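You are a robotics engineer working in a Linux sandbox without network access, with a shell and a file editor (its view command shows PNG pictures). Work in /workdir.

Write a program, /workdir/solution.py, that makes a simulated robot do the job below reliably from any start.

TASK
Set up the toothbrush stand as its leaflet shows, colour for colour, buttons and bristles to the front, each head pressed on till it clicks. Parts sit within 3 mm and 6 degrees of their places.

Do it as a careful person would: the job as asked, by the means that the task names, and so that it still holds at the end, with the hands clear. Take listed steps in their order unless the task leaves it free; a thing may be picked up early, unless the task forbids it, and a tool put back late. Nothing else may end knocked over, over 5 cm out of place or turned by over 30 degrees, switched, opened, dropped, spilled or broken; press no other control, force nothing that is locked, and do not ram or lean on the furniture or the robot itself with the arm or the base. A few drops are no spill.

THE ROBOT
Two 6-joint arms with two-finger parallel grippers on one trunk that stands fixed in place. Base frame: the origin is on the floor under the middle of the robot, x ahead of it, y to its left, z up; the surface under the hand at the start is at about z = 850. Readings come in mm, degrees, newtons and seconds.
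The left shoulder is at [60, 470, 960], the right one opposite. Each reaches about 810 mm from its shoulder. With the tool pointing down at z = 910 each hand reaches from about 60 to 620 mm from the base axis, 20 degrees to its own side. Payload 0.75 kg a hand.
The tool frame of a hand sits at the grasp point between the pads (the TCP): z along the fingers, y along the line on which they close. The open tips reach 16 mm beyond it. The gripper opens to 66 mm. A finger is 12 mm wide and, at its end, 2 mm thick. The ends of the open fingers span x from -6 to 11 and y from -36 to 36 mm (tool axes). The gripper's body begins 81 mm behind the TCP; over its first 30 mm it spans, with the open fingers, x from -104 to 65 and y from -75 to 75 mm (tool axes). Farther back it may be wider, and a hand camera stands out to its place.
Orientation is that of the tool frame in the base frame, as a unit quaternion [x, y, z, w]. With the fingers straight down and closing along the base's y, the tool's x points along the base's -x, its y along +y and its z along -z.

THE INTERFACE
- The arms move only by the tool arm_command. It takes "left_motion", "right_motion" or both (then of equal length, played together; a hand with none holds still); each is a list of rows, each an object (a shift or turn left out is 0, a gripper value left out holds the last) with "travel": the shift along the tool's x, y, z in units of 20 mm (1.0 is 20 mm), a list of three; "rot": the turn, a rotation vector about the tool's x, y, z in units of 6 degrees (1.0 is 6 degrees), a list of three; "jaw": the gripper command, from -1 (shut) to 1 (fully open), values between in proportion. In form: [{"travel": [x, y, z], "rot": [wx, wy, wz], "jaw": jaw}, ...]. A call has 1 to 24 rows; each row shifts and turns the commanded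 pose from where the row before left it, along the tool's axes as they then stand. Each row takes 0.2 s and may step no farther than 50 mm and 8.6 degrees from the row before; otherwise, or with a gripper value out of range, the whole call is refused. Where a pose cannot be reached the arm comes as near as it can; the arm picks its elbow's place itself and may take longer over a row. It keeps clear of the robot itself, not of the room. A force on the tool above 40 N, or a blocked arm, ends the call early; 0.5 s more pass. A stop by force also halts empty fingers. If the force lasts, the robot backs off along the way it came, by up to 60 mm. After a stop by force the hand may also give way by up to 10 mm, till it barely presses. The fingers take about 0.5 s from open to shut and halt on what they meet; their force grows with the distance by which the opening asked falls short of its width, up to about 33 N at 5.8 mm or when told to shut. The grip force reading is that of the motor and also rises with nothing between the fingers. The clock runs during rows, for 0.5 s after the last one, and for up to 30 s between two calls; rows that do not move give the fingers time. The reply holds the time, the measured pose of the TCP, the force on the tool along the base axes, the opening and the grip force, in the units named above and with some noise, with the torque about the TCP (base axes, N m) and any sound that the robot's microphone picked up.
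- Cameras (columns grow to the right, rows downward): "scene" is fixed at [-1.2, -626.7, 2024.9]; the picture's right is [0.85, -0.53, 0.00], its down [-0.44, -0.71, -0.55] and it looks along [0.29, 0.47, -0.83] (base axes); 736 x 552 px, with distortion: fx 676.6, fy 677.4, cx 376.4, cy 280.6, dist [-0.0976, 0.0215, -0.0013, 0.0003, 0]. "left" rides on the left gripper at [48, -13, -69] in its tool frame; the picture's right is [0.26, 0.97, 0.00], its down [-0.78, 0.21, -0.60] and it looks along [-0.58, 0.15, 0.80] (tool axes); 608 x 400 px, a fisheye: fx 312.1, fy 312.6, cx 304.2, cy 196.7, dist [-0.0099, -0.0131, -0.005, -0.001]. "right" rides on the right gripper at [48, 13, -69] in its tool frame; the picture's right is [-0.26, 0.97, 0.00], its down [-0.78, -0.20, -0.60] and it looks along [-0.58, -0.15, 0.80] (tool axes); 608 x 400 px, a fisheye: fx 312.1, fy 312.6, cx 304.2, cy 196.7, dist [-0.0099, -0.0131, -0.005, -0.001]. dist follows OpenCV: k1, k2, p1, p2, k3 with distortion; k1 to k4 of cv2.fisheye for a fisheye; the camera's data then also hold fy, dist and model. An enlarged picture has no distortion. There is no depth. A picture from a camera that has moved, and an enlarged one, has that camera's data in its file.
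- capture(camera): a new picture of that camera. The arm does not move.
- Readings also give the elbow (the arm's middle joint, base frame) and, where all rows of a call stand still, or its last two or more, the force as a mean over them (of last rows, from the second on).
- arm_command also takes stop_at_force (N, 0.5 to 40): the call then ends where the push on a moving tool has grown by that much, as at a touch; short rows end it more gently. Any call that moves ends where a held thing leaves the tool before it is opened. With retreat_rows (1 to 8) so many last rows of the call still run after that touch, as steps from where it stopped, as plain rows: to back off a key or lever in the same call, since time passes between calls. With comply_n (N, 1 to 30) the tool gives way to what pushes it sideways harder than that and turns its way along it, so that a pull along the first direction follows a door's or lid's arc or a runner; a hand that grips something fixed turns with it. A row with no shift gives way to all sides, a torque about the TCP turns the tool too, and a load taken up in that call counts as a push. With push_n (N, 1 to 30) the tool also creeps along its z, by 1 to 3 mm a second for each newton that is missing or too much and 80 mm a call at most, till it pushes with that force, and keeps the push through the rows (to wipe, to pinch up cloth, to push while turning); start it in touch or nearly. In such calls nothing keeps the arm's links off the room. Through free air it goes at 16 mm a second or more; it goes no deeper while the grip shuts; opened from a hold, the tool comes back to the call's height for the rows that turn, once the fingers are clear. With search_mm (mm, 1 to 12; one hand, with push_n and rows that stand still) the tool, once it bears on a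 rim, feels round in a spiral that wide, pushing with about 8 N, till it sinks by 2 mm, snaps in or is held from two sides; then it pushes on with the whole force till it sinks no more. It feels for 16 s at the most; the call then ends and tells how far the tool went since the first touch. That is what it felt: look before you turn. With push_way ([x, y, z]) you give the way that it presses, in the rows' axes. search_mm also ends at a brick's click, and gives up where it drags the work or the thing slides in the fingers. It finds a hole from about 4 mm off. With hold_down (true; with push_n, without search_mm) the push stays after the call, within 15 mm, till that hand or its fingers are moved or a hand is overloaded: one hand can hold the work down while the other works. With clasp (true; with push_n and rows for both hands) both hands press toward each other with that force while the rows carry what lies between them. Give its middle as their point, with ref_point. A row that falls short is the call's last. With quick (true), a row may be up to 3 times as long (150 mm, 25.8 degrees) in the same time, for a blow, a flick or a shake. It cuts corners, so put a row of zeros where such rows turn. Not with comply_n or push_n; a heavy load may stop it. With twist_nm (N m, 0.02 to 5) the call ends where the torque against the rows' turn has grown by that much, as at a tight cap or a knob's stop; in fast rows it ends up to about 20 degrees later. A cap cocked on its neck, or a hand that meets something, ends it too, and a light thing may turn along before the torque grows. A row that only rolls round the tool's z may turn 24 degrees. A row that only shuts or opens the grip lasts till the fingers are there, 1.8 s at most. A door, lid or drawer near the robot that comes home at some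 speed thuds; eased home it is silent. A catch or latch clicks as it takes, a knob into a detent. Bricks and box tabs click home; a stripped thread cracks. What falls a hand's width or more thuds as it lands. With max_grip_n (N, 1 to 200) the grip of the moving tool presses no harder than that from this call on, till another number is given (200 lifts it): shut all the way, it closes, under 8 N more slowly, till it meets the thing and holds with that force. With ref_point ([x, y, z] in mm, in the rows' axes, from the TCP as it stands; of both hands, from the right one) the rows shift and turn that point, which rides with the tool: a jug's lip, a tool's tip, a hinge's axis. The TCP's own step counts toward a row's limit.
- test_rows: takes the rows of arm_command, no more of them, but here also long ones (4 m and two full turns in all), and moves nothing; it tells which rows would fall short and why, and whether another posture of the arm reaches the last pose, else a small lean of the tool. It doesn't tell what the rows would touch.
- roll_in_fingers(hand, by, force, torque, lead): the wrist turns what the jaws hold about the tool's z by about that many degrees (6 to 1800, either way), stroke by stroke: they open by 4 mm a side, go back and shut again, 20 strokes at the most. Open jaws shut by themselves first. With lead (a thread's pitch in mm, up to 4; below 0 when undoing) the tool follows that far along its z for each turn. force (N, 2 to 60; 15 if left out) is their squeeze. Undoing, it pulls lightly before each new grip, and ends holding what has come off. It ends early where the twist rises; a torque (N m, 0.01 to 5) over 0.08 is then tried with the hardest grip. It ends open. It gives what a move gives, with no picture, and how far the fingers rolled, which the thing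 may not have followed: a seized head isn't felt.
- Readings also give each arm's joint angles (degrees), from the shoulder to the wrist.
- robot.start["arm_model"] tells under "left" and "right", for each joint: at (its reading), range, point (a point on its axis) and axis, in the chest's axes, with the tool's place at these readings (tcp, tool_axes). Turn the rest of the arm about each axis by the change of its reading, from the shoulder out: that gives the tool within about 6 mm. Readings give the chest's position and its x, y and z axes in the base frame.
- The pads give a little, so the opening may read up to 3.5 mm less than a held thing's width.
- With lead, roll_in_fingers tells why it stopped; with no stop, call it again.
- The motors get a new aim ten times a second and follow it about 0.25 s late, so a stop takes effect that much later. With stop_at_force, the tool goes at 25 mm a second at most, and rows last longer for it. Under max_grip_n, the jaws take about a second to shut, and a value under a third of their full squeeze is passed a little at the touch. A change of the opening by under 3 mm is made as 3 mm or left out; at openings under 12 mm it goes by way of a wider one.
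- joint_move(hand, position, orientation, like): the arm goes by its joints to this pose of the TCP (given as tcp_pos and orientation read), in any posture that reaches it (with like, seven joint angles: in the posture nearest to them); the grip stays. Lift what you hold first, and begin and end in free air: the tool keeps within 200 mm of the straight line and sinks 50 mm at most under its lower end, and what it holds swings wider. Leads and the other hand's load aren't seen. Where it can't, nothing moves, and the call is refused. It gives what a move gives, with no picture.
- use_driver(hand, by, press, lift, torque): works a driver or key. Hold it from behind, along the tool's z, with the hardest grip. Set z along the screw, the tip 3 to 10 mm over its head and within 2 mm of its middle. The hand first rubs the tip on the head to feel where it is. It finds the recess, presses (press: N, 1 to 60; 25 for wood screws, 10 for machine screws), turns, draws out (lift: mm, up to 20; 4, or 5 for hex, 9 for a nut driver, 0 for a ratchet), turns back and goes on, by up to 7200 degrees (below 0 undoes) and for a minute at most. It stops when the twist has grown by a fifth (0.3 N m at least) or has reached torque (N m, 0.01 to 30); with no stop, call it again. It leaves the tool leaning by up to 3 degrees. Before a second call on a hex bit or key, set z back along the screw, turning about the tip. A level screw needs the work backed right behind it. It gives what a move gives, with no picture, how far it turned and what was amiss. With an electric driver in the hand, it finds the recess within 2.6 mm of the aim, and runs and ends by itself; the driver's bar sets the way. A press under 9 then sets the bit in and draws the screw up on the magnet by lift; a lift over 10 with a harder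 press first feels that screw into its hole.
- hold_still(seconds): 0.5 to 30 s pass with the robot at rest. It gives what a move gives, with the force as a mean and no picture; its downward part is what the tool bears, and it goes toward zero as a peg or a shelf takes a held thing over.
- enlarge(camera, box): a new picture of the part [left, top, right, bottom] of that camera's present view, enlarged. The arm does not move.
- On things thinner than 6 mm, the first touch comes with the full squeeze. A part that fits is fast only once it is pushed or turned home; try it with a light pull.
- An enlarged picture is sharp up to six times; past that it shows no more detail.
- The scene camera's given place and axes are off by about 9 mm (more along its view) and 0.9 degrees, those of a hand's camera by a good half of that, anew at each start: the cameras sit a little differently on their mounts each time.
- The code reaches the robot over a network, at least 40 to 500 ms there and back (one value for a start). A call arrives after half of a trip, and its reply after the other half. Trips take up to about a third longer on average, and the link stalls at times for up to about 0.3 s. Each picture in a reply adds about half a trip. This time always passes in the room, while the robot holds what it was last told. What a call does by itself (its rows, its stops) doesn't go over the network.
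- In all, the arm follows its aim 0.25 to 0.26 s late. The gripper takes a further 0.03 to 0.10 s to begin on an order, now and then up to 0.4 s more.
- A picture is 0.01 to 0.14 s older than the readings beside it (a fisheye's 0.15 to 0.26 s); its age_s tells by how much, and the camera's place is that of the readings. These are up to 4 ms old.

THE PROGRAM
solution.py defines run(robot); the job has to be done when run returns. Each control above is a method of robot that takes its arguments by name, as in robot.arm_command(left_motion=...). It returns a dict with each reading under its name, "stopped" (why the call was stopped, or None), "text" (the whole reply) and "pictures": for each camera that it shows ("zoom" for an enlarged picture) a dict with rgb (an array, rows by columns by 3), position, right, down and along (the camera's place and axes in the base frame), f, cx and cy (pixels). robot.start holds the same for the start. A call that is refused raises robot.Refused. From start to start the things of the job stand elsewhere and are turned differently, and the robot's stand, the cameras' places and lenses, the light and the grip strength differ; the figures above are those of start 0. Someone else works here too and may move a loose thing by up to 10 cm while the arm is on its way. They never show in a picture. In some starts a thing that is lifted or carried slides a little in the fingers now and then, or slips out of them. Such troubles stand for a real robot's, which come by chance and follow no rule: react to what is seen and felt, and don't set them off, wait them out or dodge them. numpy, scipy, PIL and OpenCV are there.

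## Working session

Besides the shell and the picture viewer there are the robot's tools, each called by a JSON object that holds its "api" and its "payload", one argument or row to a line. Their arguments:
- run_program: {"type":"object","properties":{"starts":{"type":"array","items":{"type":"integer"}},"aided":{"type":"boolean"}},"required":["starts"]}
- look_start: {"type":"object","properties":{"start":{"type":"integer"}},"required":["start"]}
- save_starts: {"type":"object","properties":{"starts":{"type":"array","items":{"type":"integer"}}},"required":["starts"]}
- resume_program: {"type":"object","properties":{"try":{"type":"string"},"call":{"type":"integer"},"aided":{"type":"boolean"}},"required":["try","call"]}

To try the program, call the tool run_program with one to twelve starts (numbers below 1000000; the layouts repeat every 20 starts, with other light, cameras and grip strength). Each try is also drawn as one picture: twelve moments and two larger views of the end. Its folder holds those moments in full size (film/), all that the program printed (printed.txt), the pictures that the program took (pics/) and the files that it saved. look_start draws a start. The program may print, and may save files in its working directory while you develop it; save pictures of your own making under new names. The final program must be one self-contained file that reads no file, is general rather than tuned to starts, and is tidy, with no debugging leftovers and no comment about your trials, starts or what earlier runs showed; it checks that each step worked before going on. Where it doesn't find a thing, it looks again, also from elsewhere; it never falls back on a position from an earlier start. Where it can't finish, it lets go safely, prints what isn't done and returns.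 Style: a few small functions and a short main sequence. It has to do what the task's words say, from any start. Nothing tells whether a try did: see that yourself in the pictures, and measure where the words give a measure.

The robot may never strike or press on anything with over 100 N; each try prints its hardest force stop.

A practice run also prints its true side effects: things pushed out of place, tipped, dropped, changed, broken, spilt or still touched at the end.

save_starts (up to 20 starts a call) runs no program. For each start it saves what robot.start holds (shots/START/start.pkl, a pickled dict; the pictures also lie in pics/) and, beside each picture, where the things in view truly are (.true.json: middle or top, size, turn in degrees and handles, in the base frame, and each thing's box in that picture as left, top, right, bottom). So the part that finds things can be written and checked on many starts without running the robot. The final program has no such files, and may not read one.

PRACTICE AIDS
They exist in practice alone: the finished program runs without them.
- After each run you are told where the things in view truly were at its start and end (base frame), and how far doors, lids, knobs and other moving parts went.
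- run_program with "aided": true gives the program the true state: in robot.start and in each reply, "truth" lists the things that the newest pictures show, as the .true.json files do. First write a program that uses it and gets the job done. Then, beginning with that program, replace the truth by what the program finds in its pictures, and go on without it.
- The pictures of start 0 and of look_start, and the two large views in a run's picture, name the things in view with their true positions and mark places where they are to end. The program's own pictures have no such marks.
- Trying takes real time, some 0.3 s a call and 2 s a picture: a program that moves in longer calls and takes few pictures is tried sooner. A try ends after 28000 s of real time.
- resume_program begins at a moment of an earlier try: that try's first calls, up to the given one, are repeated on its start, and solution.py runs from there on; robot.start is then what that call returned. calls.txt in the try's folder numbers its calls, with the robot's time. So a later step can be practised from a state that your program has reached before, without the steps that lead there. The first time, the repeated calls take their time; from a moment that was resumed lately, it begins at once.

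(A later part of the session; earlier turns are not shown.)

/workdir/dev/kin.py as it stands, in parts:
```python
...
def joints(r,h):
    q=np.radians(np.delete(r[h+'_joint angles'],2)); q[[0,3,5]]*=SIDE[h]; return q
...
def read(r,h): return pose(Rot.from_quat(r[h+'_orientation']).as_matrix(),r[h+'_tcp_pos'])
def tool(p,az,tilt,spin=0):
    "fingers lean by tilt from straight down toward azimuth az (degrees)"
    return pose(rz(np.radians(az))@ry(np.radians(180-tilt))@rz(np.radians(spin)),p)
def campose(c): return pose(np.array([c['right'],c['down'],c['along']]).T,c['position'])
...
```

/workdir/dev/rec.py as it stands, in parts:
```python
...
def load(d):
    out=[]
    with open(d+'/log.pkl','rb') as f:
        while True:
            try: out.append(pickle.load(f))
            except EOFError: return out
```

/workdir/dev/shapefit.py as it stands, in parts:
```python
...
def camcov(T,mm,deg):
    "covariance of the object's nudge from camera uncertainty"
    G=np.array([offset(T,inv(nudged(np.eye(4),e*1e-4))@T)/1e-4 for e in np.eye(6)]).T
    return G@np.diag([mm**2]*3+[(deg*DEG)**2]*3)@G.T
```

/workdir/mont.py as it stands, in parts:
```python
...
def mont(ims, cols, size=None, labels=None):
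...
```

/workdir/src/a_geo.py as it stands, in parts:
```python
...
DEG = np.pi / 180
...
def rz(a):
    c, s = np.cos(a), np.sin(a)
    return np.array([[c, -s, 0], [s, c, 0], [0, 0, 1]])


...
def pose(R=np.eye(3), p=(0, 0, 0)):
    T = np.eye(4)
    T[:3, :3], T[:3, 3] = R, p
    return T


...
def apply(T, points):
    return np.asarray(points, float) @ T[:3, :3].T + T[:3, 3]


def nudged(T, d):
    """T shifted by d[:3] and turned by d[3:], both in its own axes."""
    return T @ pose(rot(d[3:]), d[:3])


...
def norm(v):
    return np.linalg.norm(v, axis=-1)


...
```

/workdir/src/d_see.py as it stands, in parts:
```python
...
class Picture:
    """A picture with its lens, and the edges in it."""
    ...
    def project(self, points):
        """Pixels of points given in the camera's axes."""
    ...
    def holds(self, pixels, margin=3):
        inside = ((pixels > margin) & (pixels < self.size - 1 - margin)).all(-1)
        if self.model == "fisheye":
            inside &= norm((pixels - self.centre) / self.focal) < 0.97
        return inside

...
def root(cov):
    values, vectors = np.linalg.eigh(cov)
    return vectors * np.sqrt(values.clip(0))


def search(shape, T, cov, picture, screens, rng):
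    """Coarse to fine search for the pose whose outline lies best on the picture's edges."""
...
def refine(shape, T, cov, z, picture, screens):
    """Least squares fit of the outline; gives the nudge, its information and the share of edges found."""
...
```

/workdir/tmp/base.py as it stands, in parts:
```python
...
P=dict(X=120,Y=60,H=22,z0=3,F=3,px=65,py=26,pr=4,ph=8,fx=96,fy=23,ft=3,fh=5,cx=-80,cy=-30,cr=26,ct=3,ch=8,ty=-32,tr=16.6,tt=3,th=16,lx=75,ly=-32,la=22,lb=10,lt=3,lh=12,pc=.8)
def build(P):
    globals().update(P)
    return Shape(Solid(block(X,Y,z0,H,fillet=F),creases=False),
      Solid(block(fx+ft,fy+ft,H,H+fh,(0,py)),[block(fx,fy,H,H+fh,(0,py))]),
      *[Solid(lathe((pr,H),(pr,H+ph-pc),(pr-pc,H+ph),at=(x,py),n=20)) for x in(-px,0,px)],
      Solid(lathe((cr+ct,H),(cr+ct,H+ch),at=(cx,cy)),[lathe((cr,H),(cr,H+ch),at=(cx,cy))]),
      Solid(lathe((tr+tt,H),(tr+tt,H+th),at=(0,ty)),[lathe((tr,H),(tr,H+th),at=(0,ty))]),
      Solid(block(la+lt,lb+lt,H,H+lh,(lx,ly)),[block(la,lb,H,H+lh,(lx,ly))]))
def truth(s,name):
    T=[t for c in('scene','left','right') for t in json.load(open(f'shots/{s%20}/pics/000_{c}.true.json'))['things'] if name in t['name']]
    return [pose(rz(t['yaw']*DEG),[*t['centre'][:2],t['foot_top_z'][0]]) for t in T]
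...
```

{"api": "run_program", "payload": {
  "starts": [10,11,12,13,14,15,16,17,18,19],
  "aided": true
}}

```text
start 10: the program ran to its end; ended at 28 s after 28 calls; force stops 0; side effects: none; picture: runs/014_start10/film.png
truly, at the start (base frame, mm): toothbrush stand base middle [523.0, 18.0, 869.0], turned 92.0 degrees; brush holder bar middle [381.0, 32.0, 859.0], turned 72.0 degrees; white toothbrush handle middle [442.0, 270.0, 937.0], turned -65.0 degrees; blue ring middle [518.0, 202.0, 865.0], turned -90.0 degrees; bristle cover middle [462.0, -247.0, 867.0], turned 179.0 degrees; black toothbrush handle middle [442.0, 202.0, 937.0], turned -120.0 degrees; yellow ring middle [518.0, 338.0, 865.0], turned -90.0 degrees; bristle cover middle [408.0, -292.0, 867.0], turned 164.0 degrees; pink toothbrush handle middle [442.0, 338.0, 937.0], turned -80.0 degrees; green ring middle [518.0, 270.0, 865.0], turned -90.0 degrees; bristle cover middle [354.0, -413.0, 867.0], turned 71.0 degrees; rinse cup middle [523.0, -244.0, 895.0], turned -99.0 degrees; mint toothpaste tube middle [472.0, -332.0, 917.0], turned -14.0 degrees; purple floss box middle [417.0, -331.0, 879.0], turned 167.0 degrees; sonic brush head middle [371.0, -210.0, 893.0], turned -119.0 degrees; sonic brush head middle [361.0, -271.0, 893.0], turned -84.0 degrees
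truly, at the end (base frame, mm): toothbrush stand base middle [523.0, 18.0, 869.0], turned 92.0 degrees; brush holder bar middle [381.0, 32.0, 859.0], turned 72.0 degrees; white toothbrush handle middle [442.0, 270.0, 937.0], turned -65.0 degrees; blue ring middle [518.0, 202.0, 865.0], turned -90.0 degrees; bristle cover middle [462.0, -247.0, 867.0], turned 179.0 degrees; black toothbrush handle middle [442.0, 202.0, 937.0], turned -120.0 degrees; yellow ring middle [518.0, 338.0, 865.0], turned -90.0 degrees; bristle cover middle [408.0, -292.0, 867.0], turned 164.0 degrees; pink toothbrush handle middle [442.0, 338.0, 937.0], turned -80.0 degrees; green ring middle [518.0, 270.0, 865.0], turned -90.0 degrees; bristle cover middle [354.0, -413.0, 867.0], turned 71.0 degrees; rinse cup middle [523.0, -244.0, 895.0], turned -99.0 degrees; mint toothpaste tube middle [472.0, -332.0, 917.0], turned -14.0 degrees; purple floss box middle [417.0, -331.0, 879.0], turned 167.0 degrees; sonic brush head middle [371.0, -210.0, 893.0], turned -119.0 degrees; sonic brush head middle [361.0, -271.0, 893.0], turned -84.0 degrees

start 11: the program ran to its end; ended at 25 s after 28 calls; force stops 0; side effects: none; picture: runs/014_start11/film.png
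truly, at the start (base frame, mm): toothbrush stand base middle [466.0, 63.0, 869.0], turned -93.0 degrees; brush holder bar middle [320.0, 119.0, 859.0], turned 101.0 degrees; white toothbrush handle middle [394.0, 376.0, 937.0], turned -65.0 degrees; blue ring middle [470.0, 308.0, 865.0], turned -90.0 degrees; bristle cover middle [406.0, -300.0, 867.0], turned 135.0 degrees; black toothbrush handle middle [394.0, 308.0, 937.0], turned -120.0 degrees; yellow ring middle [470.0, 444.0, 865.0], turned -90.0 degrees; bristle cover middle [522.0, -308.0, 867.0], turned 139.0 degrees; pink toothbrush handle middle [394.0, 444.0, 937.0], turned -80.0 degrees; green ring middle [470.0, 376.0, 865.0], turned -90.0 degrees; bristle cover middle [501.0, -190.0, 867.0], turned -116.0 degrees; rinse cup middle [432.0, -128.0, 895.0], turned -19.0 degrees; mint toothpaste tube middle [332.0, -330.0, 917.0], turned -174.0 degrees; purple floss box middle [454.0, -219.0, 879.0], turned 75.0 degrees; sonic brush head middle [323.0, -137.0, 893.0], turned -106.0 degrees; sonic brush head middle [327.0, -198.0, 893.0], turned -71.0 degrees
truly, at the end (base frame, mm): toothbrush stand base middle [466.0, 63.0, 869.0], turned -93.0 degrees; brush holder bar middle [320.0, 119.0, 859.0], turned 101.0 degrees; white toothbrush handle middle [394.0, 376.0, 937.0], turned -65.0 degrees; blue ring middle [470.0, 308.0, 865.0], turned -90.0 degrees; bristle cover middle [406.0, -300.0, 867.0], turned 135.0 degrees; black toothbrush handle middle [394.0, 308.0, 937.0], turned -120.0 degrees; yellow ring middle [470.0, 444.0, 865.0], turned -90.0 degrees; bristle cover middle [522.0, -308.0, 867.0], turned 139.0 degrees; pink toothbrush handle middle [394.0, 444.0, 937.0], turned -80.0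 degrees; green ring middle [470.0, 376.0, 865.0], turned -90.0 degrees; bristle cover middle [501.0, -190.0, 867.0], turned -116.0 degrees; rinse cup middle [432.0, -128.0, 895.0], turned -19.0 degrees; mint toothpaste tube middle [332.0, -330.0, 917.0], turned -174.0 degrees; purple floss box middle [454.0, -219.0, 879.0], turned 75.0 degrees; sonic brush head middle [323.0, -137.0, 893.0], turned -106.0 degrees; sonic brush head middle [327.0, -198.0, 893.0], turned -71.0 degrees

start 12: the program ran to its end; ended at 23 s after 28 calls; force stops 0; side effects: none; picture: runs/014_start12/film.png
truly, at the start (base frame, mm): toothbrush stand base middle [390.0, 86.0, 869.0], turned 10.0 degrees; brush holder bar middle [314.0, 315.0, 864.0], turned 92.0 degrees; white toothbrush handle middle [394.0, 330.0, 937.0], turned -62.0 degrees; blue ring middle [474.0, 266.0, 865.0], turned -87.0 degrees; bristle cover middle [409.0, -179.0, 867.0], turned 21.0 degrees; black toothbrush handle middle [398.0, 262.0, 937.0], turned -117.0 degrees; yellow ring middle [467.0, 402.0, 865.0], turned -87.0 degrees; bristle cover middle [356.0, -152.0, 867.0], turned -97.0 degrees; pink toothbrush handle middle [391.0, 398.0, 937.0], turned -77.0 degrees; green ring middle [470.0, 334.0, 865.0], turned -87.0 degrees; bristle cover middle [345.0, -373.0, 867.0], turned 28.0 degrees; rinse cup middle [472.0, -180.0, 895.0], turned -90.0 degrees; mint toothpaste tube middle [506.0, -254.0, 917.0], turned 130.0 degrees; purple floss box middle [436.0, -343.0, 879.0], turned 106.0 degrees; sonic brush head middle [316.0, -171.0, 893.0], turned -110.0 degrees; sonic brush head middle [316.0, -232.0, 893.0], turned -75.0 degrees
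truly, at the end (base frame, mm): toothbrush stand base middle [390.0, 86.0, 869.0], turned 10.0 degrees; brush holder bar middle [314.0, 315.0, 864.0], turned 92.0 degrees; white toothbrush handle middle [394.0, 330.0, 937.0], turned -62.0 degrees; blue ring middle [474.0, 266.0, 865.0], turned -87.0 degrees; bristle cover middle [409.0, -179.0, 867.0], turned 21.0 degrees; black toothbrush handle middle [398.0, 262.0, 937.0], turned -117.0 degrees; yellow ring middle [467.0, 402.0, 865.0], turned -87.0 degrees; bristle cover middle [356.0, -152.0, 867.0], turned -97.0 degrees; pink toothbrush handle middle [391.0, 398.0, 937.0], turned -77.0 degrees; green ring middle [470.0, 334.0, 865.0], turned -87.0 degrees; bristle cover middle [345.0, -373.0, 867.0], turned 28.0 degrees; rinse cup middle [472.0, -180.0, 895.0], turned -90.0 degrees; mint toothpaste tube middle [506.0, -254.0, 917.0], turned 130.0 degrees; purple floss box middle [436.0, -343.0, 879.0], turned 106.0 degrees; sonic brush head middle [316.0, -171.0, 893.0], turned -110.0 degrees; sonic brush head middle [316.0, -232.0, 893.0], turned -75.0 degrees

start 13: the program ran to its end; ended at 23 s after 28 calls; force stops 0; side effects: none; picture: runs/014_start13/film.png
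truly, at the start (base frame, mm): toothbrush stand base middle [429.0, -38.0, 869.0], turned -27.0 degrees; brush holder bar middle [364.0, 283.0, 864.0], turned -92.0 degrees; white toothbrush handle middle [437.0, 270.0, 937.0], turned -67.0 degrees; blue ring middle [510.0, 199.0, 865.0], turned -92.0 degrees; bristle cover middle [477.0, -228.0, 867.0], turned -97.0 degrees; black toothbrush handle middle [434.0, 202.0, 937.0], turned -122.0 degrees; yellow ring middle [516.0, 335.0, 865.0], turned -92.0 degrees; bristle cover middle [476.0, -291.0, 867.0], turned 134.0 degrees; pink toothbrush handle middle [440.0, 338.0, 937.0], turned -82.0 degrees; green ring middle [513.0, 267.0, 865.0], turned -92.0 degrees; bristle cover middle [458.0, -395.0, 867.0], turned -98.0 degrees; rinse cup middle [550.0, -250.0, 895.0], turned 174.0 degrees; mint toothpaste tube middle [527.0, -388.0, 917.0], turned -38.0 degrees; purple floss box middle [422.0, -340.0, 879.0], turned -21.0 degrees; sonic brush head middle [373.0, -222.0, 893.0], turned -113.0 degrees; sonic brush head middle [370.0, -283.0, 893.0], turned -78.0 degrees
truly, at the end (base frame, mm): toothbrush stand base middle [429.0, -38.0, 869.0], turned -27.0 degrees; brush holder bar middle [364.0, 283.0, 864.0], turned -92.0 degrees; white toothbrush handle middle [437.0, 270.0, 937.0], turned -67.0 degrees; blue ring middle [510.0, 199.0, 865.0], turned -92.0 degrees; bristle cover middle [477.0, -228.0, 867.0], turned -97.0 degrees; black toothbrush handle middle [434.0, 202.0, 937.0], turned -122.0 degrees; yellow ring middle [516.0, 335.0, 865.0], turned -92.0 degrees; bristle cover middle [476.0, -291.0, 867.0], turned 134.0 degrees; pink toothbrush handle middle [440.0, 338.0, 937.0], turned -82.0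 degrees; green ring middle [513.0, 267.0, 865.0], turned -92.0 degrees; bristle cover middle [458.0, -395.0, 867.0], turned -98.0 degrees; rinse cup middle [550.0, -250.0, 895.0], turned 174.0 degrees; mint toothpaste tube middle [527.0, -388.0, 917.0], turned -38.0 degrees; purple floss box middle [422.0, -340.0, 879.0], turned -21.0 degrees; sonic brush head middle [373.0, -222.0, 893.0], turned -113.0 degrees; sonic brush head middle [370.0, -283.0, 893.0], turned -78.0 degrees

start 14: the program ran to its end; ended at 24 s after 28 calls; force stops 0; side effects: none; picture: runs/014_start14/film.png
truly, at the start (base frame, mm): toothbrush stand base middle [437.0, -2.0, 869.0], turned 12.0 degrees; brush holder bar middle [361.0, 347.0, 864.0], turned -91.0 degrees; white toothbrush handle middle [435.0, 335.0, 937.0], turned -66.0 degrees; blue ring middle [509.0, 266.0, 865.0], turned -91.0 degrees; bristle cover middle [440.0, -159.0, 867.0], turned 19.0 degrees; black toothbrush handle middle [433.0, 267.0, 937.0], turned -121.0 degrees; yellow ring middle [512.0, 402.0, 865.0], turned -91.0 degrees; bristle cover middle [422.0, -222.0, 867.0], turned 84.0 degrees; pink toothbrush handle middle [436.0, 403.0, 937.0], turned -81.0 degrees; green ring middle [511.0, 334.0, 865.0], turned -91.0 degrees; bristle cover middle [528.0, -239.0, 867.0], turned -3.0 degrees; rinse cup middle [522.0, -187.0, 895.0], turned -93.0 degrees; mint toothpaste tube middle [439.0, -369.0, 917.0], turned 71.0 degrees; purple floss box middle [510.0, -330.0, 879.0], turned -50.0 degrees; sonic brush head middle [367.0, -171.0, 893.0], turned -113.0 degrees; sonic brush head middle [364.0, -232.0, 893.0], turned -78.0 degrees
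truly, at the end (base frame, mm): toothbrush stand base middle [437.0, -2.0, 869.0], turned 12.0 degrees; brush holder bar middle [361.0, 347.0, 864.0], turned -91.0 degrees; white toothbrush handle middle [435.0, 335.0, 937.0], turned -66.0 degrees; blue ring middle [509.0, 266.0, 865.0], turned -91.0 degrees; bristle cover middle [440.0, -159.0, 867.0], turned 19.0 degrees; black toothbrush handle middle [433.0, 267.0, 937.0], turned -121.0 degrees; yellow ring middle [512.0, 402.0, 865.0], turned -91.0 degrees; bristle cover middle [422.0, -222.0, 867.0], turned 84.0 degrees; pink toothbrush handle middle [436.0, 403.0, 937.0], turned -81.0 degrees; green ring middle [511.0, 334.0, 865.0], turned -91.0 degrees; bristle cover middle [528.0, -239.0, 867.0], turned -3.0 degrees; rinse cup middle [522.0, -187.0, 895.0], turned -93.0 degrees; mint toothpaste tube middle [439.0, -369.0, 917.0], turned 71.0 degrees; purple floss box middle [510.0, -330.0, 879.0], turned -50.0 degrees; sonic brush head middle [367.0, -171.0, 893.0], turned -113.0 degrees; sonic brush head middle [364.0, -232.0, 893.0], turned -78.0 degrees

start 15: the program ran to its end; ended at 34 s after 28 calls; force stops 0; side effects: none; picture: runs/014_start15/film.png
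truly, at the start (base frame, mm): toothbrush stand base middle [422.0, -93.0, 869.0], turned -59.0 degrees; brush holder bar middle [316.0, 196.0, 864.0], turned -93.0 degrees; white toothbrush handle middle [389.0, 183.0, 937.0], turned -68.0 degrees; blue ring middle [462.0, 111.0, 865.0], turned -93.0 degrees; bristle cover middle [403.0, -308.0, 867.0], turned 41.0 degrees; black toothbrush handle middle [386.0, 115.0, 937.0], turned -123.0 degrees; yellow ring middle [469.0, 247.0, 865.0], turned -93.0 degrees; bristle cover middle [357.0, -341.0, 867.0], turned 150.0 degrees; pink toothbrush handle middle [393.0, 251.0, 937.0], turned -83.0 degrees; green ring middle [465.0, 179.0, 865.0], turned -93.0 degrees; bristle cover middle [407.0, -376.0, 867.0], turned 85.0 degrees; rinse cup middle [472.0, -330.0, 895.0], turned -90.0 degrees; mint toothpaste tube middle [397.0, -510.0, 917.0], turned 140.0 degrees; purple floss box middle [488.0, -515.0, 879.0], turned 87.0 degrees; sonic brush head middle [316.0, -321.0, 893.0], turned -110.0 degrees; sonic brush head middle [316.0, -382.0, 893.0], turned -75.0 degrees
truly, at the end (base frame, mm): toothbrush stand base middle [422.0, -93.0, 869.0], turned -59.0 degrees; brush holder bar middle [316.0, 196.0, 864.0], turned -93.0 degrees; white toothbrush handle middle [389.0, 183.0, 937.0], turned -68.0 degrees; blue ring middle [462.0, 111.0, 865.0], turned -93.0 degrees; bristle cover middle [403.0, -308.0, 867.0], turned 41.0 degrees; black toothbrush handle middle [386.0, 115.0, 937.0], turned -123.0 degrees; yellow ring middle [469.0, 247.0, 865.0], turned -93.0 degrees; bristle cover middle [357.0, -341.0, 867.0], turned 150.0 degrees; pink toothbrush handle middle [393.0, 251.0, 937.0], turned -83.0 degrees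; green ring middle [465.0, 179.0, 865.0], turned -93.0 degrees; bristle cover middle [407.0, -376.0, 867.0], turned 85.0 degrees; rinse cup middle [472.0, -330.0, 895.0], turned -90.0 degrees; mint toothpaste tube middle [397.0, -510.0, 917.0], turned 140.0 degrees; purple floss box middle [488.0, -515.0, 879.0], turned 87.0 degrees; sonic brush head middle [316.0, -321.0, 893.0], turned -110.0 degrees; sonic brush head middle [316.0, -382.0, 893.0], turned -75.0 degrees

start 16: the program ran to its end; ended at 24 s after 28 calls; force stops 0; side effects: none; picture: runs/014_start16/film.png
truly, at the start (base frame, mm): toothbrush stand base middle [384.0, -4.0, 869.0], turned 16.0 degrees; brush holder bar middle [318.0, 328.0, 864.0], turned -82.0 degrees; white toothbrush handle middle [393.0, 302.0, 937.0], turned -61.0 degrees; blue ring middle [473.0, 239.0, 865.0], turned -86.0 degrees; bristle cover middle [403.0, -204.0, 867.0], turned -131.0 degrees; black toothbrush handle middle [397.0, 234.0, 937.0], turned -116.0 degrees; yellow ring middle [464.0, 375.0, 865.0], turned -86.0 degrees; bristle cover middle [309.0, -359.0, 867.0], turned 61.0 degrees; pink toothbrush handle middle [388.0, 370.0, 937.0], turned -76.0 degrees; green ring middle [468.0, 307.0, 865.0], turned -86.0 degrees; bristle cover middle [472.0, -157.0, 867.0], turned -153.0 degrees; rinse cup middle [402.0, -148.0, 895.0], turned 80.0 degrees; mint toothpaste tube middle [494.0, -229.0, 917.0], turned -104.0 degrees; purple floss box middle [407.0, -339.0, 879.0], turned 91.0 degrees; sonic brush head middle [315.0, -158.0, 893.0], turned -113.0 degrees; sonic brush head middle [312.0, -219.0, 893.0], turned -78.0 degrees
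truly, at the end (base frame, mm): toothbrush stand base middle [384.0, -4.0, 869.0], turned 16.0 degrees; brush holder bar middle [318.0, 328.0, 864.0], turned -82.0 degrees; white toothbrush handle middle [393.0, 302.0, 937.0], turned -61.0 degrees; blue ring middle [473.0, 239.0, 865.0], turned -86.0 degrees; bristle cover middle [403.0, -204.0, 867.0], turned -131.0 degrees; black toothbrush handle middle [397.0, 234.0, 937.0], turned -116.0 degrees; yellow ring middle [464.0, 375.0, 865.0], turned -86.0 degrees; bristle cover middle [309.0, -359.0, 867.0], turned 61.0 degrees; pink toothbrush handle middle [388.0, 370.0, 937.0], turned -76.0 degrees; green ring middle [468.0, 307.0, 865.0], turned -86.0 degrees; bristle cover middle [472.0, -157.0, 867.0], turned -153.0 degrees; rinse cup middle [402.0, -148.0, 895.0], turned 80.0 degrees; mint toothpaste tube middle [494.0, -229.0, 917.0], turned -104.0 degrees; purple floss box middle [407.0, -339.0, 879.0], turned 91.0 degrees; sonic brush head middle [315.0, -158.0, 893.0], turned -113.0 degrees; sonic brush head middle [312.0, -219.0, 893.0], turned -78.0 degrees

start 17: the program ran to its end; ended at 25 s after 28 calls; force stops 0; side effects: none; picture: runs/014_start17/film.png
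truly, at the start (base frame, mm): toothbrush stand base middle [425.0, -14.0, 869.0], turned 109.0 degrees; brush holder bar middle [361.0, 277.0, 864.0], turned -93.0 degrees; white toothbrush handle middle [434.0, 263.0, 937.0], turned -68.0 degrees; blue ring middle [506.0, 191.0, 865.0], turned -93.0 degrees; bristle cover middle [444.0, -212.0, 867.0], turned -92.0 degrees; black toothbrush handle middle [431.0, 195.0, 937.0], turned -123.0 degrees; yellow ring middle [514.0, 327.0, 865.0], turned -93.0 degrees; bristle cover middle [409.0, -336.0, 867.0], turned 45.0 degrees; pink toothbrush handle middle [438.0, 331.0, 937.0], turned -83.0 degrees; green ring middle [510.0, 259.0, 865.0], turned -93.0 degrees; bristle cover middle [606.0, -327.0, 860.0], turned 178.0 degrees; rinse cup middle [507.0, -233.0, 895.0], turned -42.0 degrees; mint toothpaste tube middle [455.0, -397.0, 917.0], turned -17.0 degrees; purple floss box middle [528.0, -388.0, 879.0], turned 61.0 degrees; sonic brush head middle [372.0, -209.0, 893.0], turned -112.0 degrees; sonic brush head middle [370.0, -270.0, 893.0], turned -77.0 degrees
truly, at the end (base frame, mm): toothbrush stand base middle [425.0, -14.0, 869.0], turned 109.0 degrees; brush holder bar middle [361.0, 277.0, 864.0], turned -93.0 degrees; white toothbrush handle middle [434.0, 263.0, 937.0], turned -68.0 degrees; blue ring middle [506.0, 191.0, 865.0], turned -93.0 degrees; bristle cover middle [444.0, -212.0, 867.0], turned -92.0 degrees; black toothbrush handle middle [431.0, 195.0, 937.0], turned -123.0 degrees; yellow ring middle [514.0, 327.0, 865.0], turned -93.0 degrees; bristle cover middle [409.0, -336.0, 867.0], turned 45.0 degrees; pink toothbrush handle middle [438.0, 331.0, 937.0], turned -83.0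 degrees; green ring middle [510.0, 259.0, 865.0], turned -93.0 degrees; bristle cover middle [606.0, -327.0, 860.0], turned 178.0 degrees; rinse cup middle [507.0, -233.0, 895.0], turned -42.0 degrees; mint toothpaste tube middle [455.0, -397.0, 917.0], turned -17.0 degrees; purple floss box middle [528.0, -388.0, 879.0], turned 61.0 degrees; sonic brush head middle [372.0, -209.0, 893.0], turned -112.0 degrees; sonic brush head middle [370.0, -270.0, 893.0], turned -77.0 degrees

start 18: the program ran to its end; ended at 25 s after 28 calls; force stops 0; side effects: none; picture: runs/014_start18/film.png
truly, at the start (base frame, mm): toothbrush stand base middle [377.0, 19.0, 869.0], turned 162.0 degrees; brush holder bar middle [321.0, 285.0, 864.0], turned -89.0 degrees; white toothbrush handle middle [396.0, 276.0, 937.0], turned -64.0 degrees; blue ring middle [473.0, 210.0, 865.0], turned -89.0 degrees; bristle cover middle [361.0, -237.0, 867.0], turned -82.0 degrees; black toothbrush handle middle [397.0, 208.0, 937.0], turned -119.0 degrees; yellow ring middle [470.0, 346.0, 865.0], turned -89.0 degrees; bristle cover middle [287.0, -421.0, 867.0], turned 98.0 degrees; pink toothbrush handle middle [394.0, 344.0, 937.0], turned -79.0 degrees; green ring middle [472.0, 278.0, 865.0], turned -89.0 degrees; bristle cover middle [370.0, -384.0, 867.0], turned -48.0 degrees; rinse cup middle [445.0, -233.0, 895.0], turned -82.0 degrees; mint toothpaste tube middle [457.0, -317.0, 917.0], turned -82.0 degrees; purple floss box middle [384.0, -318.0, 879.0], turned -146.0 degrees; sonic brush head middle [290.0, -246.0, 893.0], turned -102.0 degrees; sonic brush head middle [298.0, -307.0, 893.0], turned -67.0 degrees
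truly, at the end (base frame, mm): toothbrush stand base middle [377.0, 19.0, 869.0], turned 162.0 degrees; brush holder bar middle [321.0, 285.0, 864.0], turned -89.0 degrees; white toothbrush handle middle [396.0, 276.0, 937.0], turned -64.0 degrees; blue ring middle [473.0, 210.0, 865.0], turned -89.0 degrees; bristle cover middle [361.0, -237.0, 867.0], turned -82.0 degrees; black toothbrush handle middle [397.0, 208.0, 937.0], turned -119.0 degrees; yellow ring middle [470.0, 346.0, 865.0], turned -89.0 degrees; bristle cover middle [287.0, -421.0, 867.0], turned 98.0 degrees; pink toothbrush handle middle [394.0, 344.0, 937.0], turned -79.0 degrees; green ring middle [472.0, 278.0, 865.0], turned -89.0 degrees; bristle cover middle [370.0, -384.0, 867.0], turned -48.0 degrees; rinse cup middle [445.0, -233.0, 895.0], turned -82.0 degrees; mint toothpaste tube middle [457.0, -317.0, 917.0], turned -82.0 degrees; purple floss box middle [384.0, -318.0, 879.0], turned -146.0 degrees; sonic brush head middle [290.0, -246.0, 893.0], turned -102.0 degrees; sonic brush head middle [298.0, -307.0, 893.0], turned -67.0 degrees

start 19: the program ran to its end; ended at 23 s after 28 calls; force stops 0; side effects: none; picture: runs/014_start19/film.png
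truly, at the start (base frame, mm): toothbrush stand base middle [443.0, 54.0, 869.0], turned 81.0 degrees; brush holder bar middle [361.0, 336.0, 864.0], turned -89.0 degrees; white toothbrush handle middle [435.0, 328.0, 937.0], turned -64.0 degrees; blue ring middle [513.0, 262.0, 865.0], turned -89.0 degrees; bristle cover middle [406.0, -243.0, 867.0], turned 88.0 degrees; black toothbrush handle middle [437.0, 260.0, 937.0], turned -119.0 degrees; yellow ring middle [510.0, 398.0, 865.0], turned -89.0 degrees; bristle cover middle [495.0, -359.0, 867.0], turned 81.0 degrees; pink toothbrush handle middle [434.0, 396.0, 937.0], turned -79.0 degrees; green ring middle [511.0, 330.0, 865.0], turned -89.0 degrees; bristle cover middle [378.0, -339.0, 867.0], turned 10.0 degrees; rinse cup middle [522.0, -180.0, 895.0], turned -90.0 degrees; mint toothpaste tube middle [438.0, -362.0, 917.0], turned -7.0 degrees; purple floss box middle [546.0, -352.0, 879.0], turned 25.0 degrees; sonic brush head middle [366.0, -171.0, 893.0], turned -110.0 degrees; sonic brush head middle [366.0, -232.0, 893.0], turned -75.0 degrees
truly, at the end (base frame, mm): toothbrush stand base middle [443.0, 54.0, 869.0], turned 81.0 degrees; brush holder bar middle [361.0, 336.0, 864.0], turned -89.0 degrees; white toothbrush handle middle [435.0, 328.0, 937.0], turned -64.0 degrees; blue ring middle [513.0, 262.0, 865.0], turned -89.0 degrees; bristle cover middle [406.0, -243.0, 867.0], turned 88.0 degrees; black toothbrush handle middle [437.0, 260.0, 937.0], turned -119.0 degrees; yellow ring middle [510.0, 398.0, 865.0], turned -89.0 degrees; bristle cover middle [495.0, -359.0, 867.0], turned 81.0 degrees; pink toothbrush handle middle [434.0, 396.0, 937.0], turned -79.0 degrees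; green ring middle [511.0, 330.0, 865.0], turned -89.0 degrees; bristle cover middle [378.0, -339.0, 867.0], turned 10.0 degrees; rinse cup middle [522.0, -180.0, 895.0], turned -90.0 degrees; mint toothpaste tube middle [438.0, -362.0, 917.0], turned -7.0 degrees; purple floss box middle [546.0, -352.0, 879.0], turned 25.0 degrees; sonic brush head middle [366.0, -171.0, 893.0], turned -110.0 degrees; sonic brush head middle [366.0, -232.0, 893.0], turned -75.0 degrees
```

```bash
cd /workdir
ls runs/014_start10 runs/014_start10/pics | head -30; cat > dev/truth.py <<'E'
import json,glob,sys; sys.path[:0]=['/workdir/src']
from a_geo import *
KEY={'base':'base','bar':'bar','white':'white','black':'black','pink':'pink','blue':'blue','green':'green','yellow':'yellow','cover':'cover','sonic':'head','cup':'cup','tube':'tube','floss':'floss'}
def kind(n): return [v for k,v in KEY.items() if k in n.split()][0]
def layout(s):
    L={}
    for c in('scene','left','right'):
        for t in json.load(open(f'/workdir/shots/{s%20}/pics/000_{c}.true.json'))['things']:
            T=pose(rz(t['yaw']*DEG),[*t['centre'][:2],t['foot_top_z'][0]]); l=L.setdefault(kind(t['name']),[])
            if all(norm(T[:3,3]-U[:3,3])>3 for U in l): l.append(T)
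    return L
if __name__=='__main__':
    for s in range(20):
        L=layout(s); print(s,[(k,len(L.get(k,[]))) for k in KEY.values() if len(L.get(k,[]))!=(3 if k in('cover','head') else 1)])
E
python3 dev/truth.py | tr '\n' ' '
```

```text
runs/014_start10:
D.pkl
calls.txt
film
film.png
pics
printed.txt
solution.py

runs/014_start10/pics:
000_left.json
000_left.png
000_right.json
000_right.png
000_scene.json
000_scene.png
003_left.json
003_left.png
006_left.json
006_left.png
008_left.json
008_left.png
010_left.json
010_left.png
013_left.json
013_left.png
015_left.json
015_left.png
019_right.json
019_right.png
0 [('blue', 0)] 1 [('head', 2)] 2 [('head', 2)] 3 [('head', 2)] 4 [('head', 2)] 5 [('head', 2)] 6 [('head', 2)] 7 [('head', 2)] 8 [('yellow', 0)] 9 [('head', 2)] 10 [('head', 2)] 11 [('head', 2)] 12 [('head', 2)] 13 [('head', 2)] 14 [('head', 2)] 15 [('head', 2)] 16 [('head', 2)] 17 [('head', 2)] 18 [('head', 2)] 19 [('head', 2)] 
```

```bash
cd /workdir; cat > tmp/ortho.py <<'E'
import sys,pickle,glob; sys.path[:0]=['/workdir/tmp','/workdir/dev']
from base import *
from truth import layout
P.update(z0=1.8,F=4.3,px=65,py=27.9,pr=3.95,ph=7.3,fx=96.05,fy=23.1,ft=2.75,fh=4.3,cx=-78,cy=-28.9,cr=25,ct=3,ch=7.7,ty=-30,tr=16.6,tt=3.2,th=15.5,lx=75,ly=-30,la=22.1,lb=10.1,lt=2.65,lh=11.4)
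S=build(P); rng=np.random.default_rng(0); ims=[]
X,Y=np.meshgrid(np.arange(760,200,-1.75),np.arange(360,-360,-1.75),indexing='ij'); G=np.stack([X,Y,0*X+852],-1)
for s in range(20):
    D=pickle.load(open(glob.glob(f'runs/01[34]_start{s}/D.pkl')[0],'rb')); B=truth(s,'base')[0]; L=[]
    for h,q,r,p in D[:-1]:
        pic=Picture(p); T=inv(pic.place)@B; cov=camcov(T,9,2.5)
        if not pic.holds(pic.project(apply(T,S.points))).mean()>.8: continue
        z=search(S,T,cov,pic,(),rng); res=refine(S,T,cov,z,pic,())
        if not res or res[2]<.5: continue
        C=B@inv(nudged(T,root(cov)@res[0])); u=pic.project(apply(inv(C),G)).astype(np.float32)
        im=cv2.remap(pic.rgb[...,::-1],u,None,cv2.INTER_LINEAR).astype(float); ok=pic.holds(u)&(cv2.erode((im.max(2)>45).astype(np.uint8),np.ones((3,3)))>0)
        L.append((im,ok*(C[2,3]-850)**8/norm(G-C[:3,3])**8+1e-9))
    im=(sum(i*w[...,None]**2 for i,w in L)/sum(w[...,None]**2 for i,w in L)).astype(np.uint8) if L else np.zeros(G.shape,np.uint8)
    c=((360-B[1,3])/1.75,(760-B[0,3])/1.75); cv2.circle(im,tuple(int(v) for v in c),int(133/1.75),(0,255,0),1)
    ims.append(im)
cv2.imwrite('tmp/m1.png',mont(ims,4,labels=range(20)))
E
python3 tmp/ortho.py
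```

```text
(no output)
```

View /workdir/tmp/m1.png

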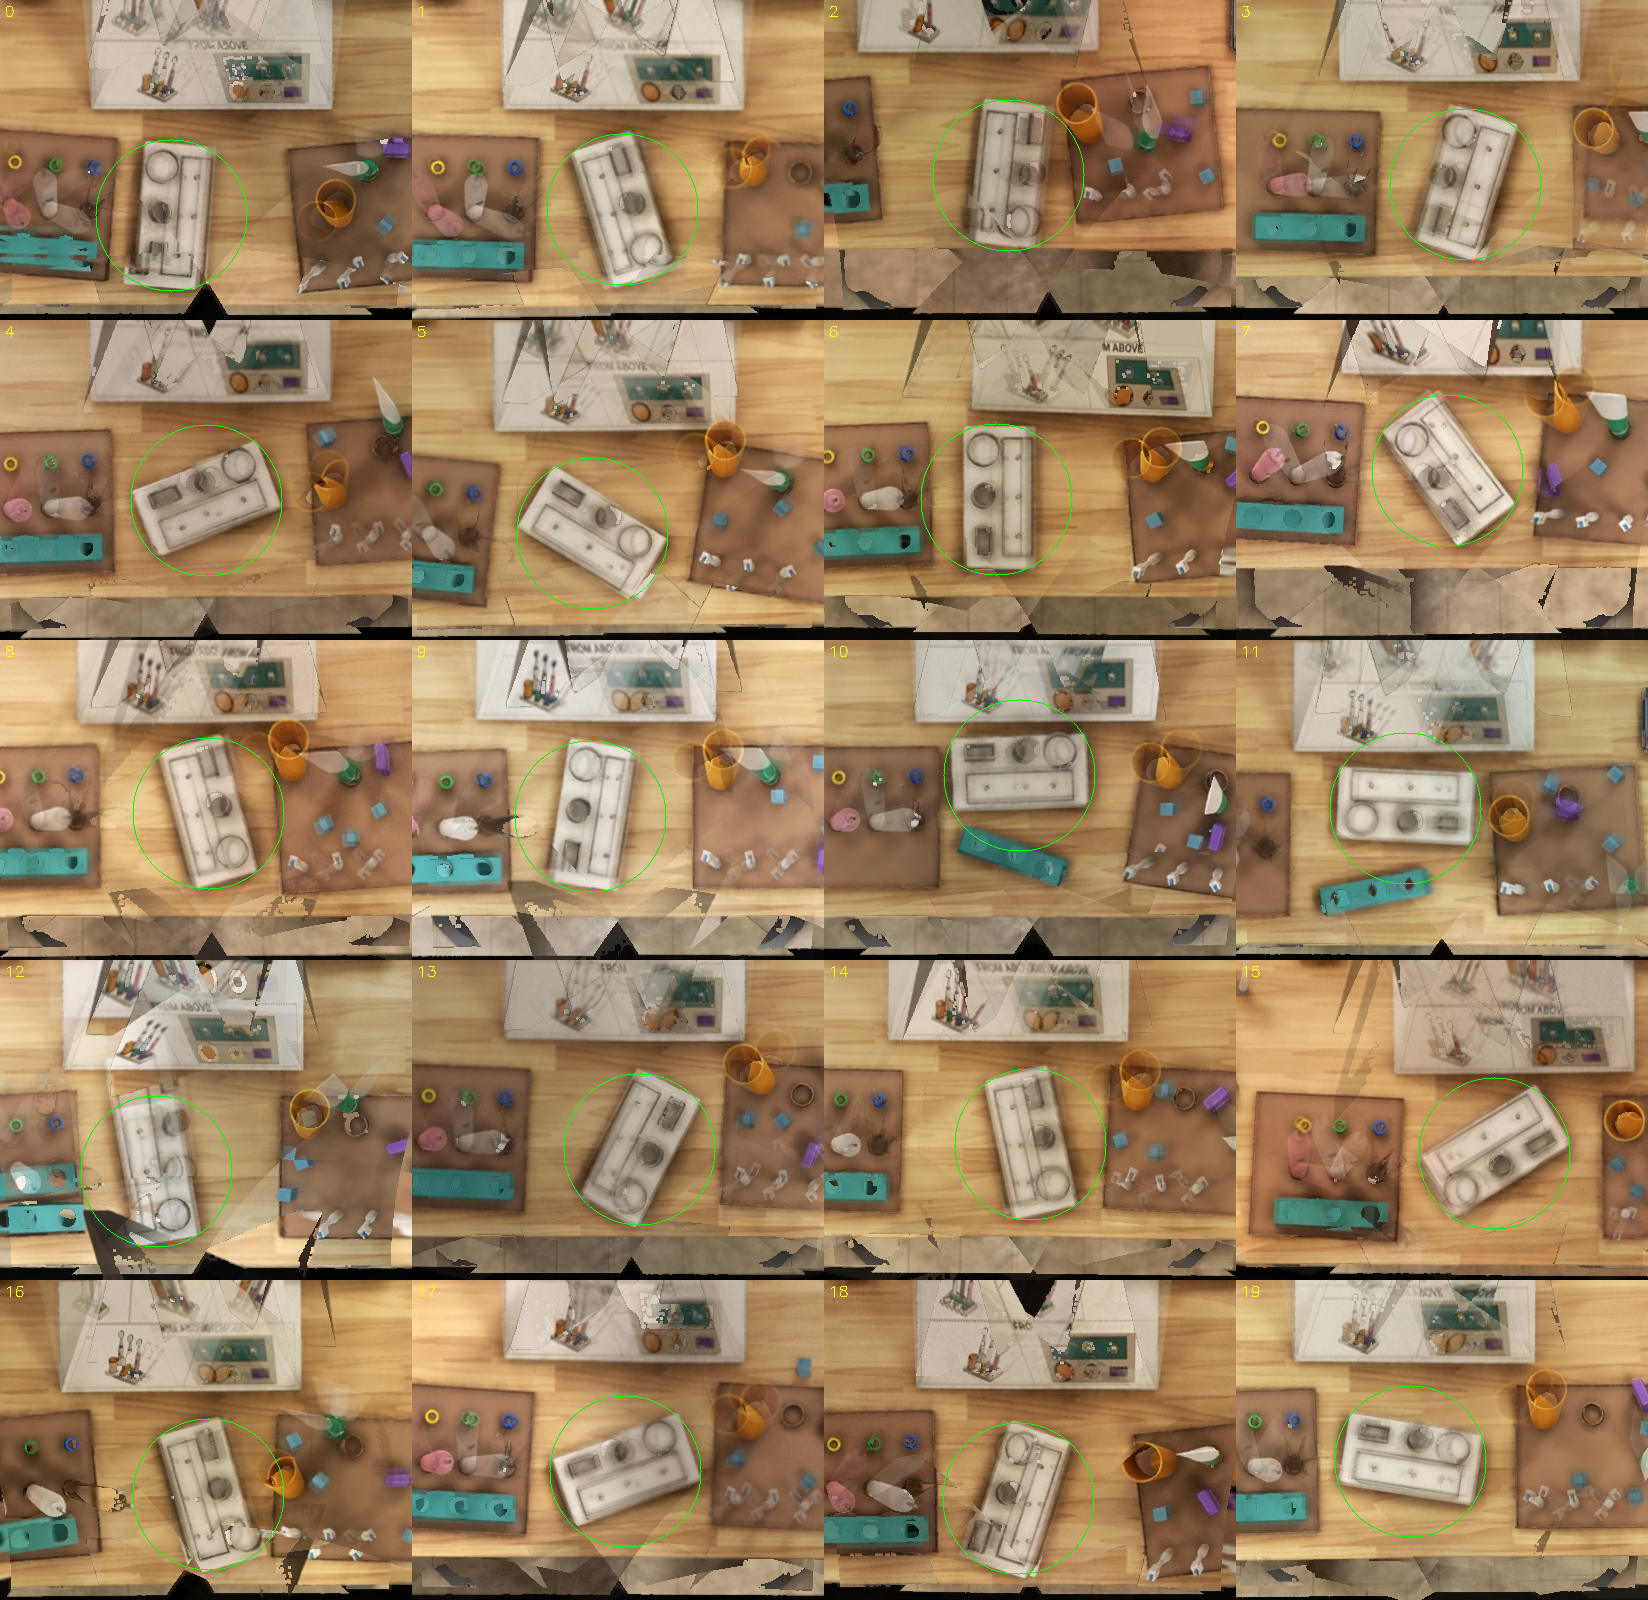

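```bash
cd /workdir
cat > solution.py <<'E'
import sys,pickle; sys.path[:0]=['/workdir/dev']
import numpy as np, kin
def run(robot):
    D=[]; h='right'; c=robot.start['pictures']['scene']; C=kin.campose(c)
    def go(h,T):
        return robot.joint_move(hand=h,position=list(T[:3,3]),orientation=list(kin.Rot.from_matrix(T[:3,:3]).as_quat()))
    def shot(tag,size,at):
        r=robot.hold_still(seconds=.5); T=kin.read(r,h); P=kin.apply(kin.inv(C)@T,at); u=kin.project(c,P); s=size/2*c['f']/P[2]
        p=robot.enlarge(camera='scene',box=[int(u[0]-s*4/3),int(u[1]-s),int(u[0]+s*4/3),int(u[1]+s)])['pictures']['zoom']; D.append((tag,T,r[h+'_gripper_width'],p,kin.joints(r,h)))
    go('left',kin.tool([250,480,1200],0,0))
    p=np.array([400,-130,1090.]); v=p-C[:3,3]; v/=np.linalg.norm(v); print(C[:3,3],v)
    z=np.cross(v,[0,0,1]); z/=np.linalg.norm(z)
    if z[0]<0: z=-z
    w=np.cross(z,v)
    if w[2]>0: w=-w
    z=np.cos(.7)*z+np.sin(.7)*w
    for tag,a in(('y',0),('x',90),('-x',-90),('d',45)):
        y=v if np.cross(v,z)[2]<0 else -v
        T=kin.pose(np.array([np.cross(y,z),y,z]).T@kin.rz(np.radians(a)),p)
        try: go(h,T)
        except robot.Refused as e: print(tag,e); continue
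        for jaw in((1,-1) if tag!='y' else (1,)):
            robot.arm_command(right_motion=[{'jaw':jaw},{},{},{}]); shot(tag,260,[-15,0,-85])
            if tag!='d': shot(tag+'z',110,[0,0,-30])
    pickle.dump(D,open('D.pkl','wb'))
E
```

```text
(no output)
```

{"api": "run_program", "payload": {
  "starts": [15],
  "aided": true
}}

```text
start 15: the program ran to its end; ended at 51 s after 36 calls; force stops 0; side effects: none; picture: runs/015_start15/film.png
truly, at the start (base frame, mm): toothbrush stand base middle [422.0, -93.0, 869.0], turned -59.0 degrees; brush holder bar middle [316.0, 196.0, 864.0], turned -93.0 degrees; white toothbrush handle middle [389.0, 183.0, 937.0], turned -68.0 degrees; blue ring middle [462.0, 111.0, 865.0], turned -93.0 degrees; bristle cover middle [403.0, -308.0, 867.0], turned 41.0 degrees; black toothbrush handle middle [386.0, 115.0, 937.0], turned -123.0 degrees; yellow ring middle [469.0, 247.0, 865.0], turned -93.0 degrees; bristle cover middle [357.0, -341.0, 867.0], turned 150.0 degrees; pink toothbrush handle middle [393.0, 251.0, 937.0], turned -83.0 degrees; green ring middle [465.0, 179.0, 865.0], turned -93.0 degrees; bristle cover middle [407.0, -376.0, 867.0], turned 85.0 degrees; rinse cup middle [472.0, -330.0, 895.0], turned -90.0 degrees; mint toothpaste tube middle [397.0, -510.0, 917.0], turned 140.0 degrees; purple floss box middle [488.0, -515.0, 879.0], turned 87.0 degrees; sonic brush head middle [316.0, -321.0, 893.0], turned -110.0 degrees; sonic brush head middle [316.0, -382.0, 893.0], turned -75.0 degrees
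truly, at the end (base frame, mm): toothbrush stand base middle [422.0, -93.0, 869.0], turned -59.0 degrees; brush holder bar middle [316.0, 196.0, 864.0], turned -93.0 degrees; white toothbrush handle middle [389.0, 183.0, 937.0], turned -68.0 degrees; blue ring middle [462.0, 111.0, 865.0], turned -93.0 degrees; bristle cover middle [403.0, -308.0, 867.0], turned 41.0 degrees; black toothbrush handle middle [386.0, 115.0, 937.0], turned -123.0 degrees; yellow ring middle [469.0, 247.0, 865.0], turned -93.0 degrees; bristle cover middle [357.0, -341.0, 867.0], turned 150.0 degrees; pink toothbrush handle middle [393.0, 251.0, 937.0], turned -83.0 degrees; green ring middle [465.0, 179.0, 865.0], turned -93.0 degrees; bristle cover middle [407.0, -376.0, 867.0], turned 85.0 degrees; rinse cup middle [472.0, -330.0, 895.0], turned -90.0 degrees; mint toothpaste tube middle [397.0, -510.0, 917.0], turned 140.0 degrees; purple floss box middle [488.0, -515.0, 879.0], turned 87.0 degrees; sonic brush head middle [316.0, -321.0, 893.0], turned -110.0 degrees; sonic brush head middle [316.0, -382.0, 893.0], turned -75.0 degrees
[  70.7 -957.9 1200.5] [ 0.3667804   0.92213025 -0.12307693]
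```

```bash
cd /workdir; cat > tmp/g1.py <<'E'
import sys,pickle; sys.path[:0]=['/workdir/dev']
from shapefit import *; from mont import mont
D=pickle.load(open('runs/015_start15/D.pkl','rb')); ims=[]
for tag,T,w,p,q in D:
    print(tag,w,end='; ')
    if 'z' in tag: continue
    ims.append((255*(p['rgb'][...,::-1]/255)**.45).astype(np.uint8))
cv2.imwrite('tmp/m1.png',mont(ims,3,560))
E
python3 tmp/g1.py
```

```text
y 66.1; yz 66.1; x 66.1; xz 66.1; x 0.0; xz 0.0; -x 66.1; -xz 66.1; -x 0.0; -xz 0.0; d 66.1; d 0.0; 
```

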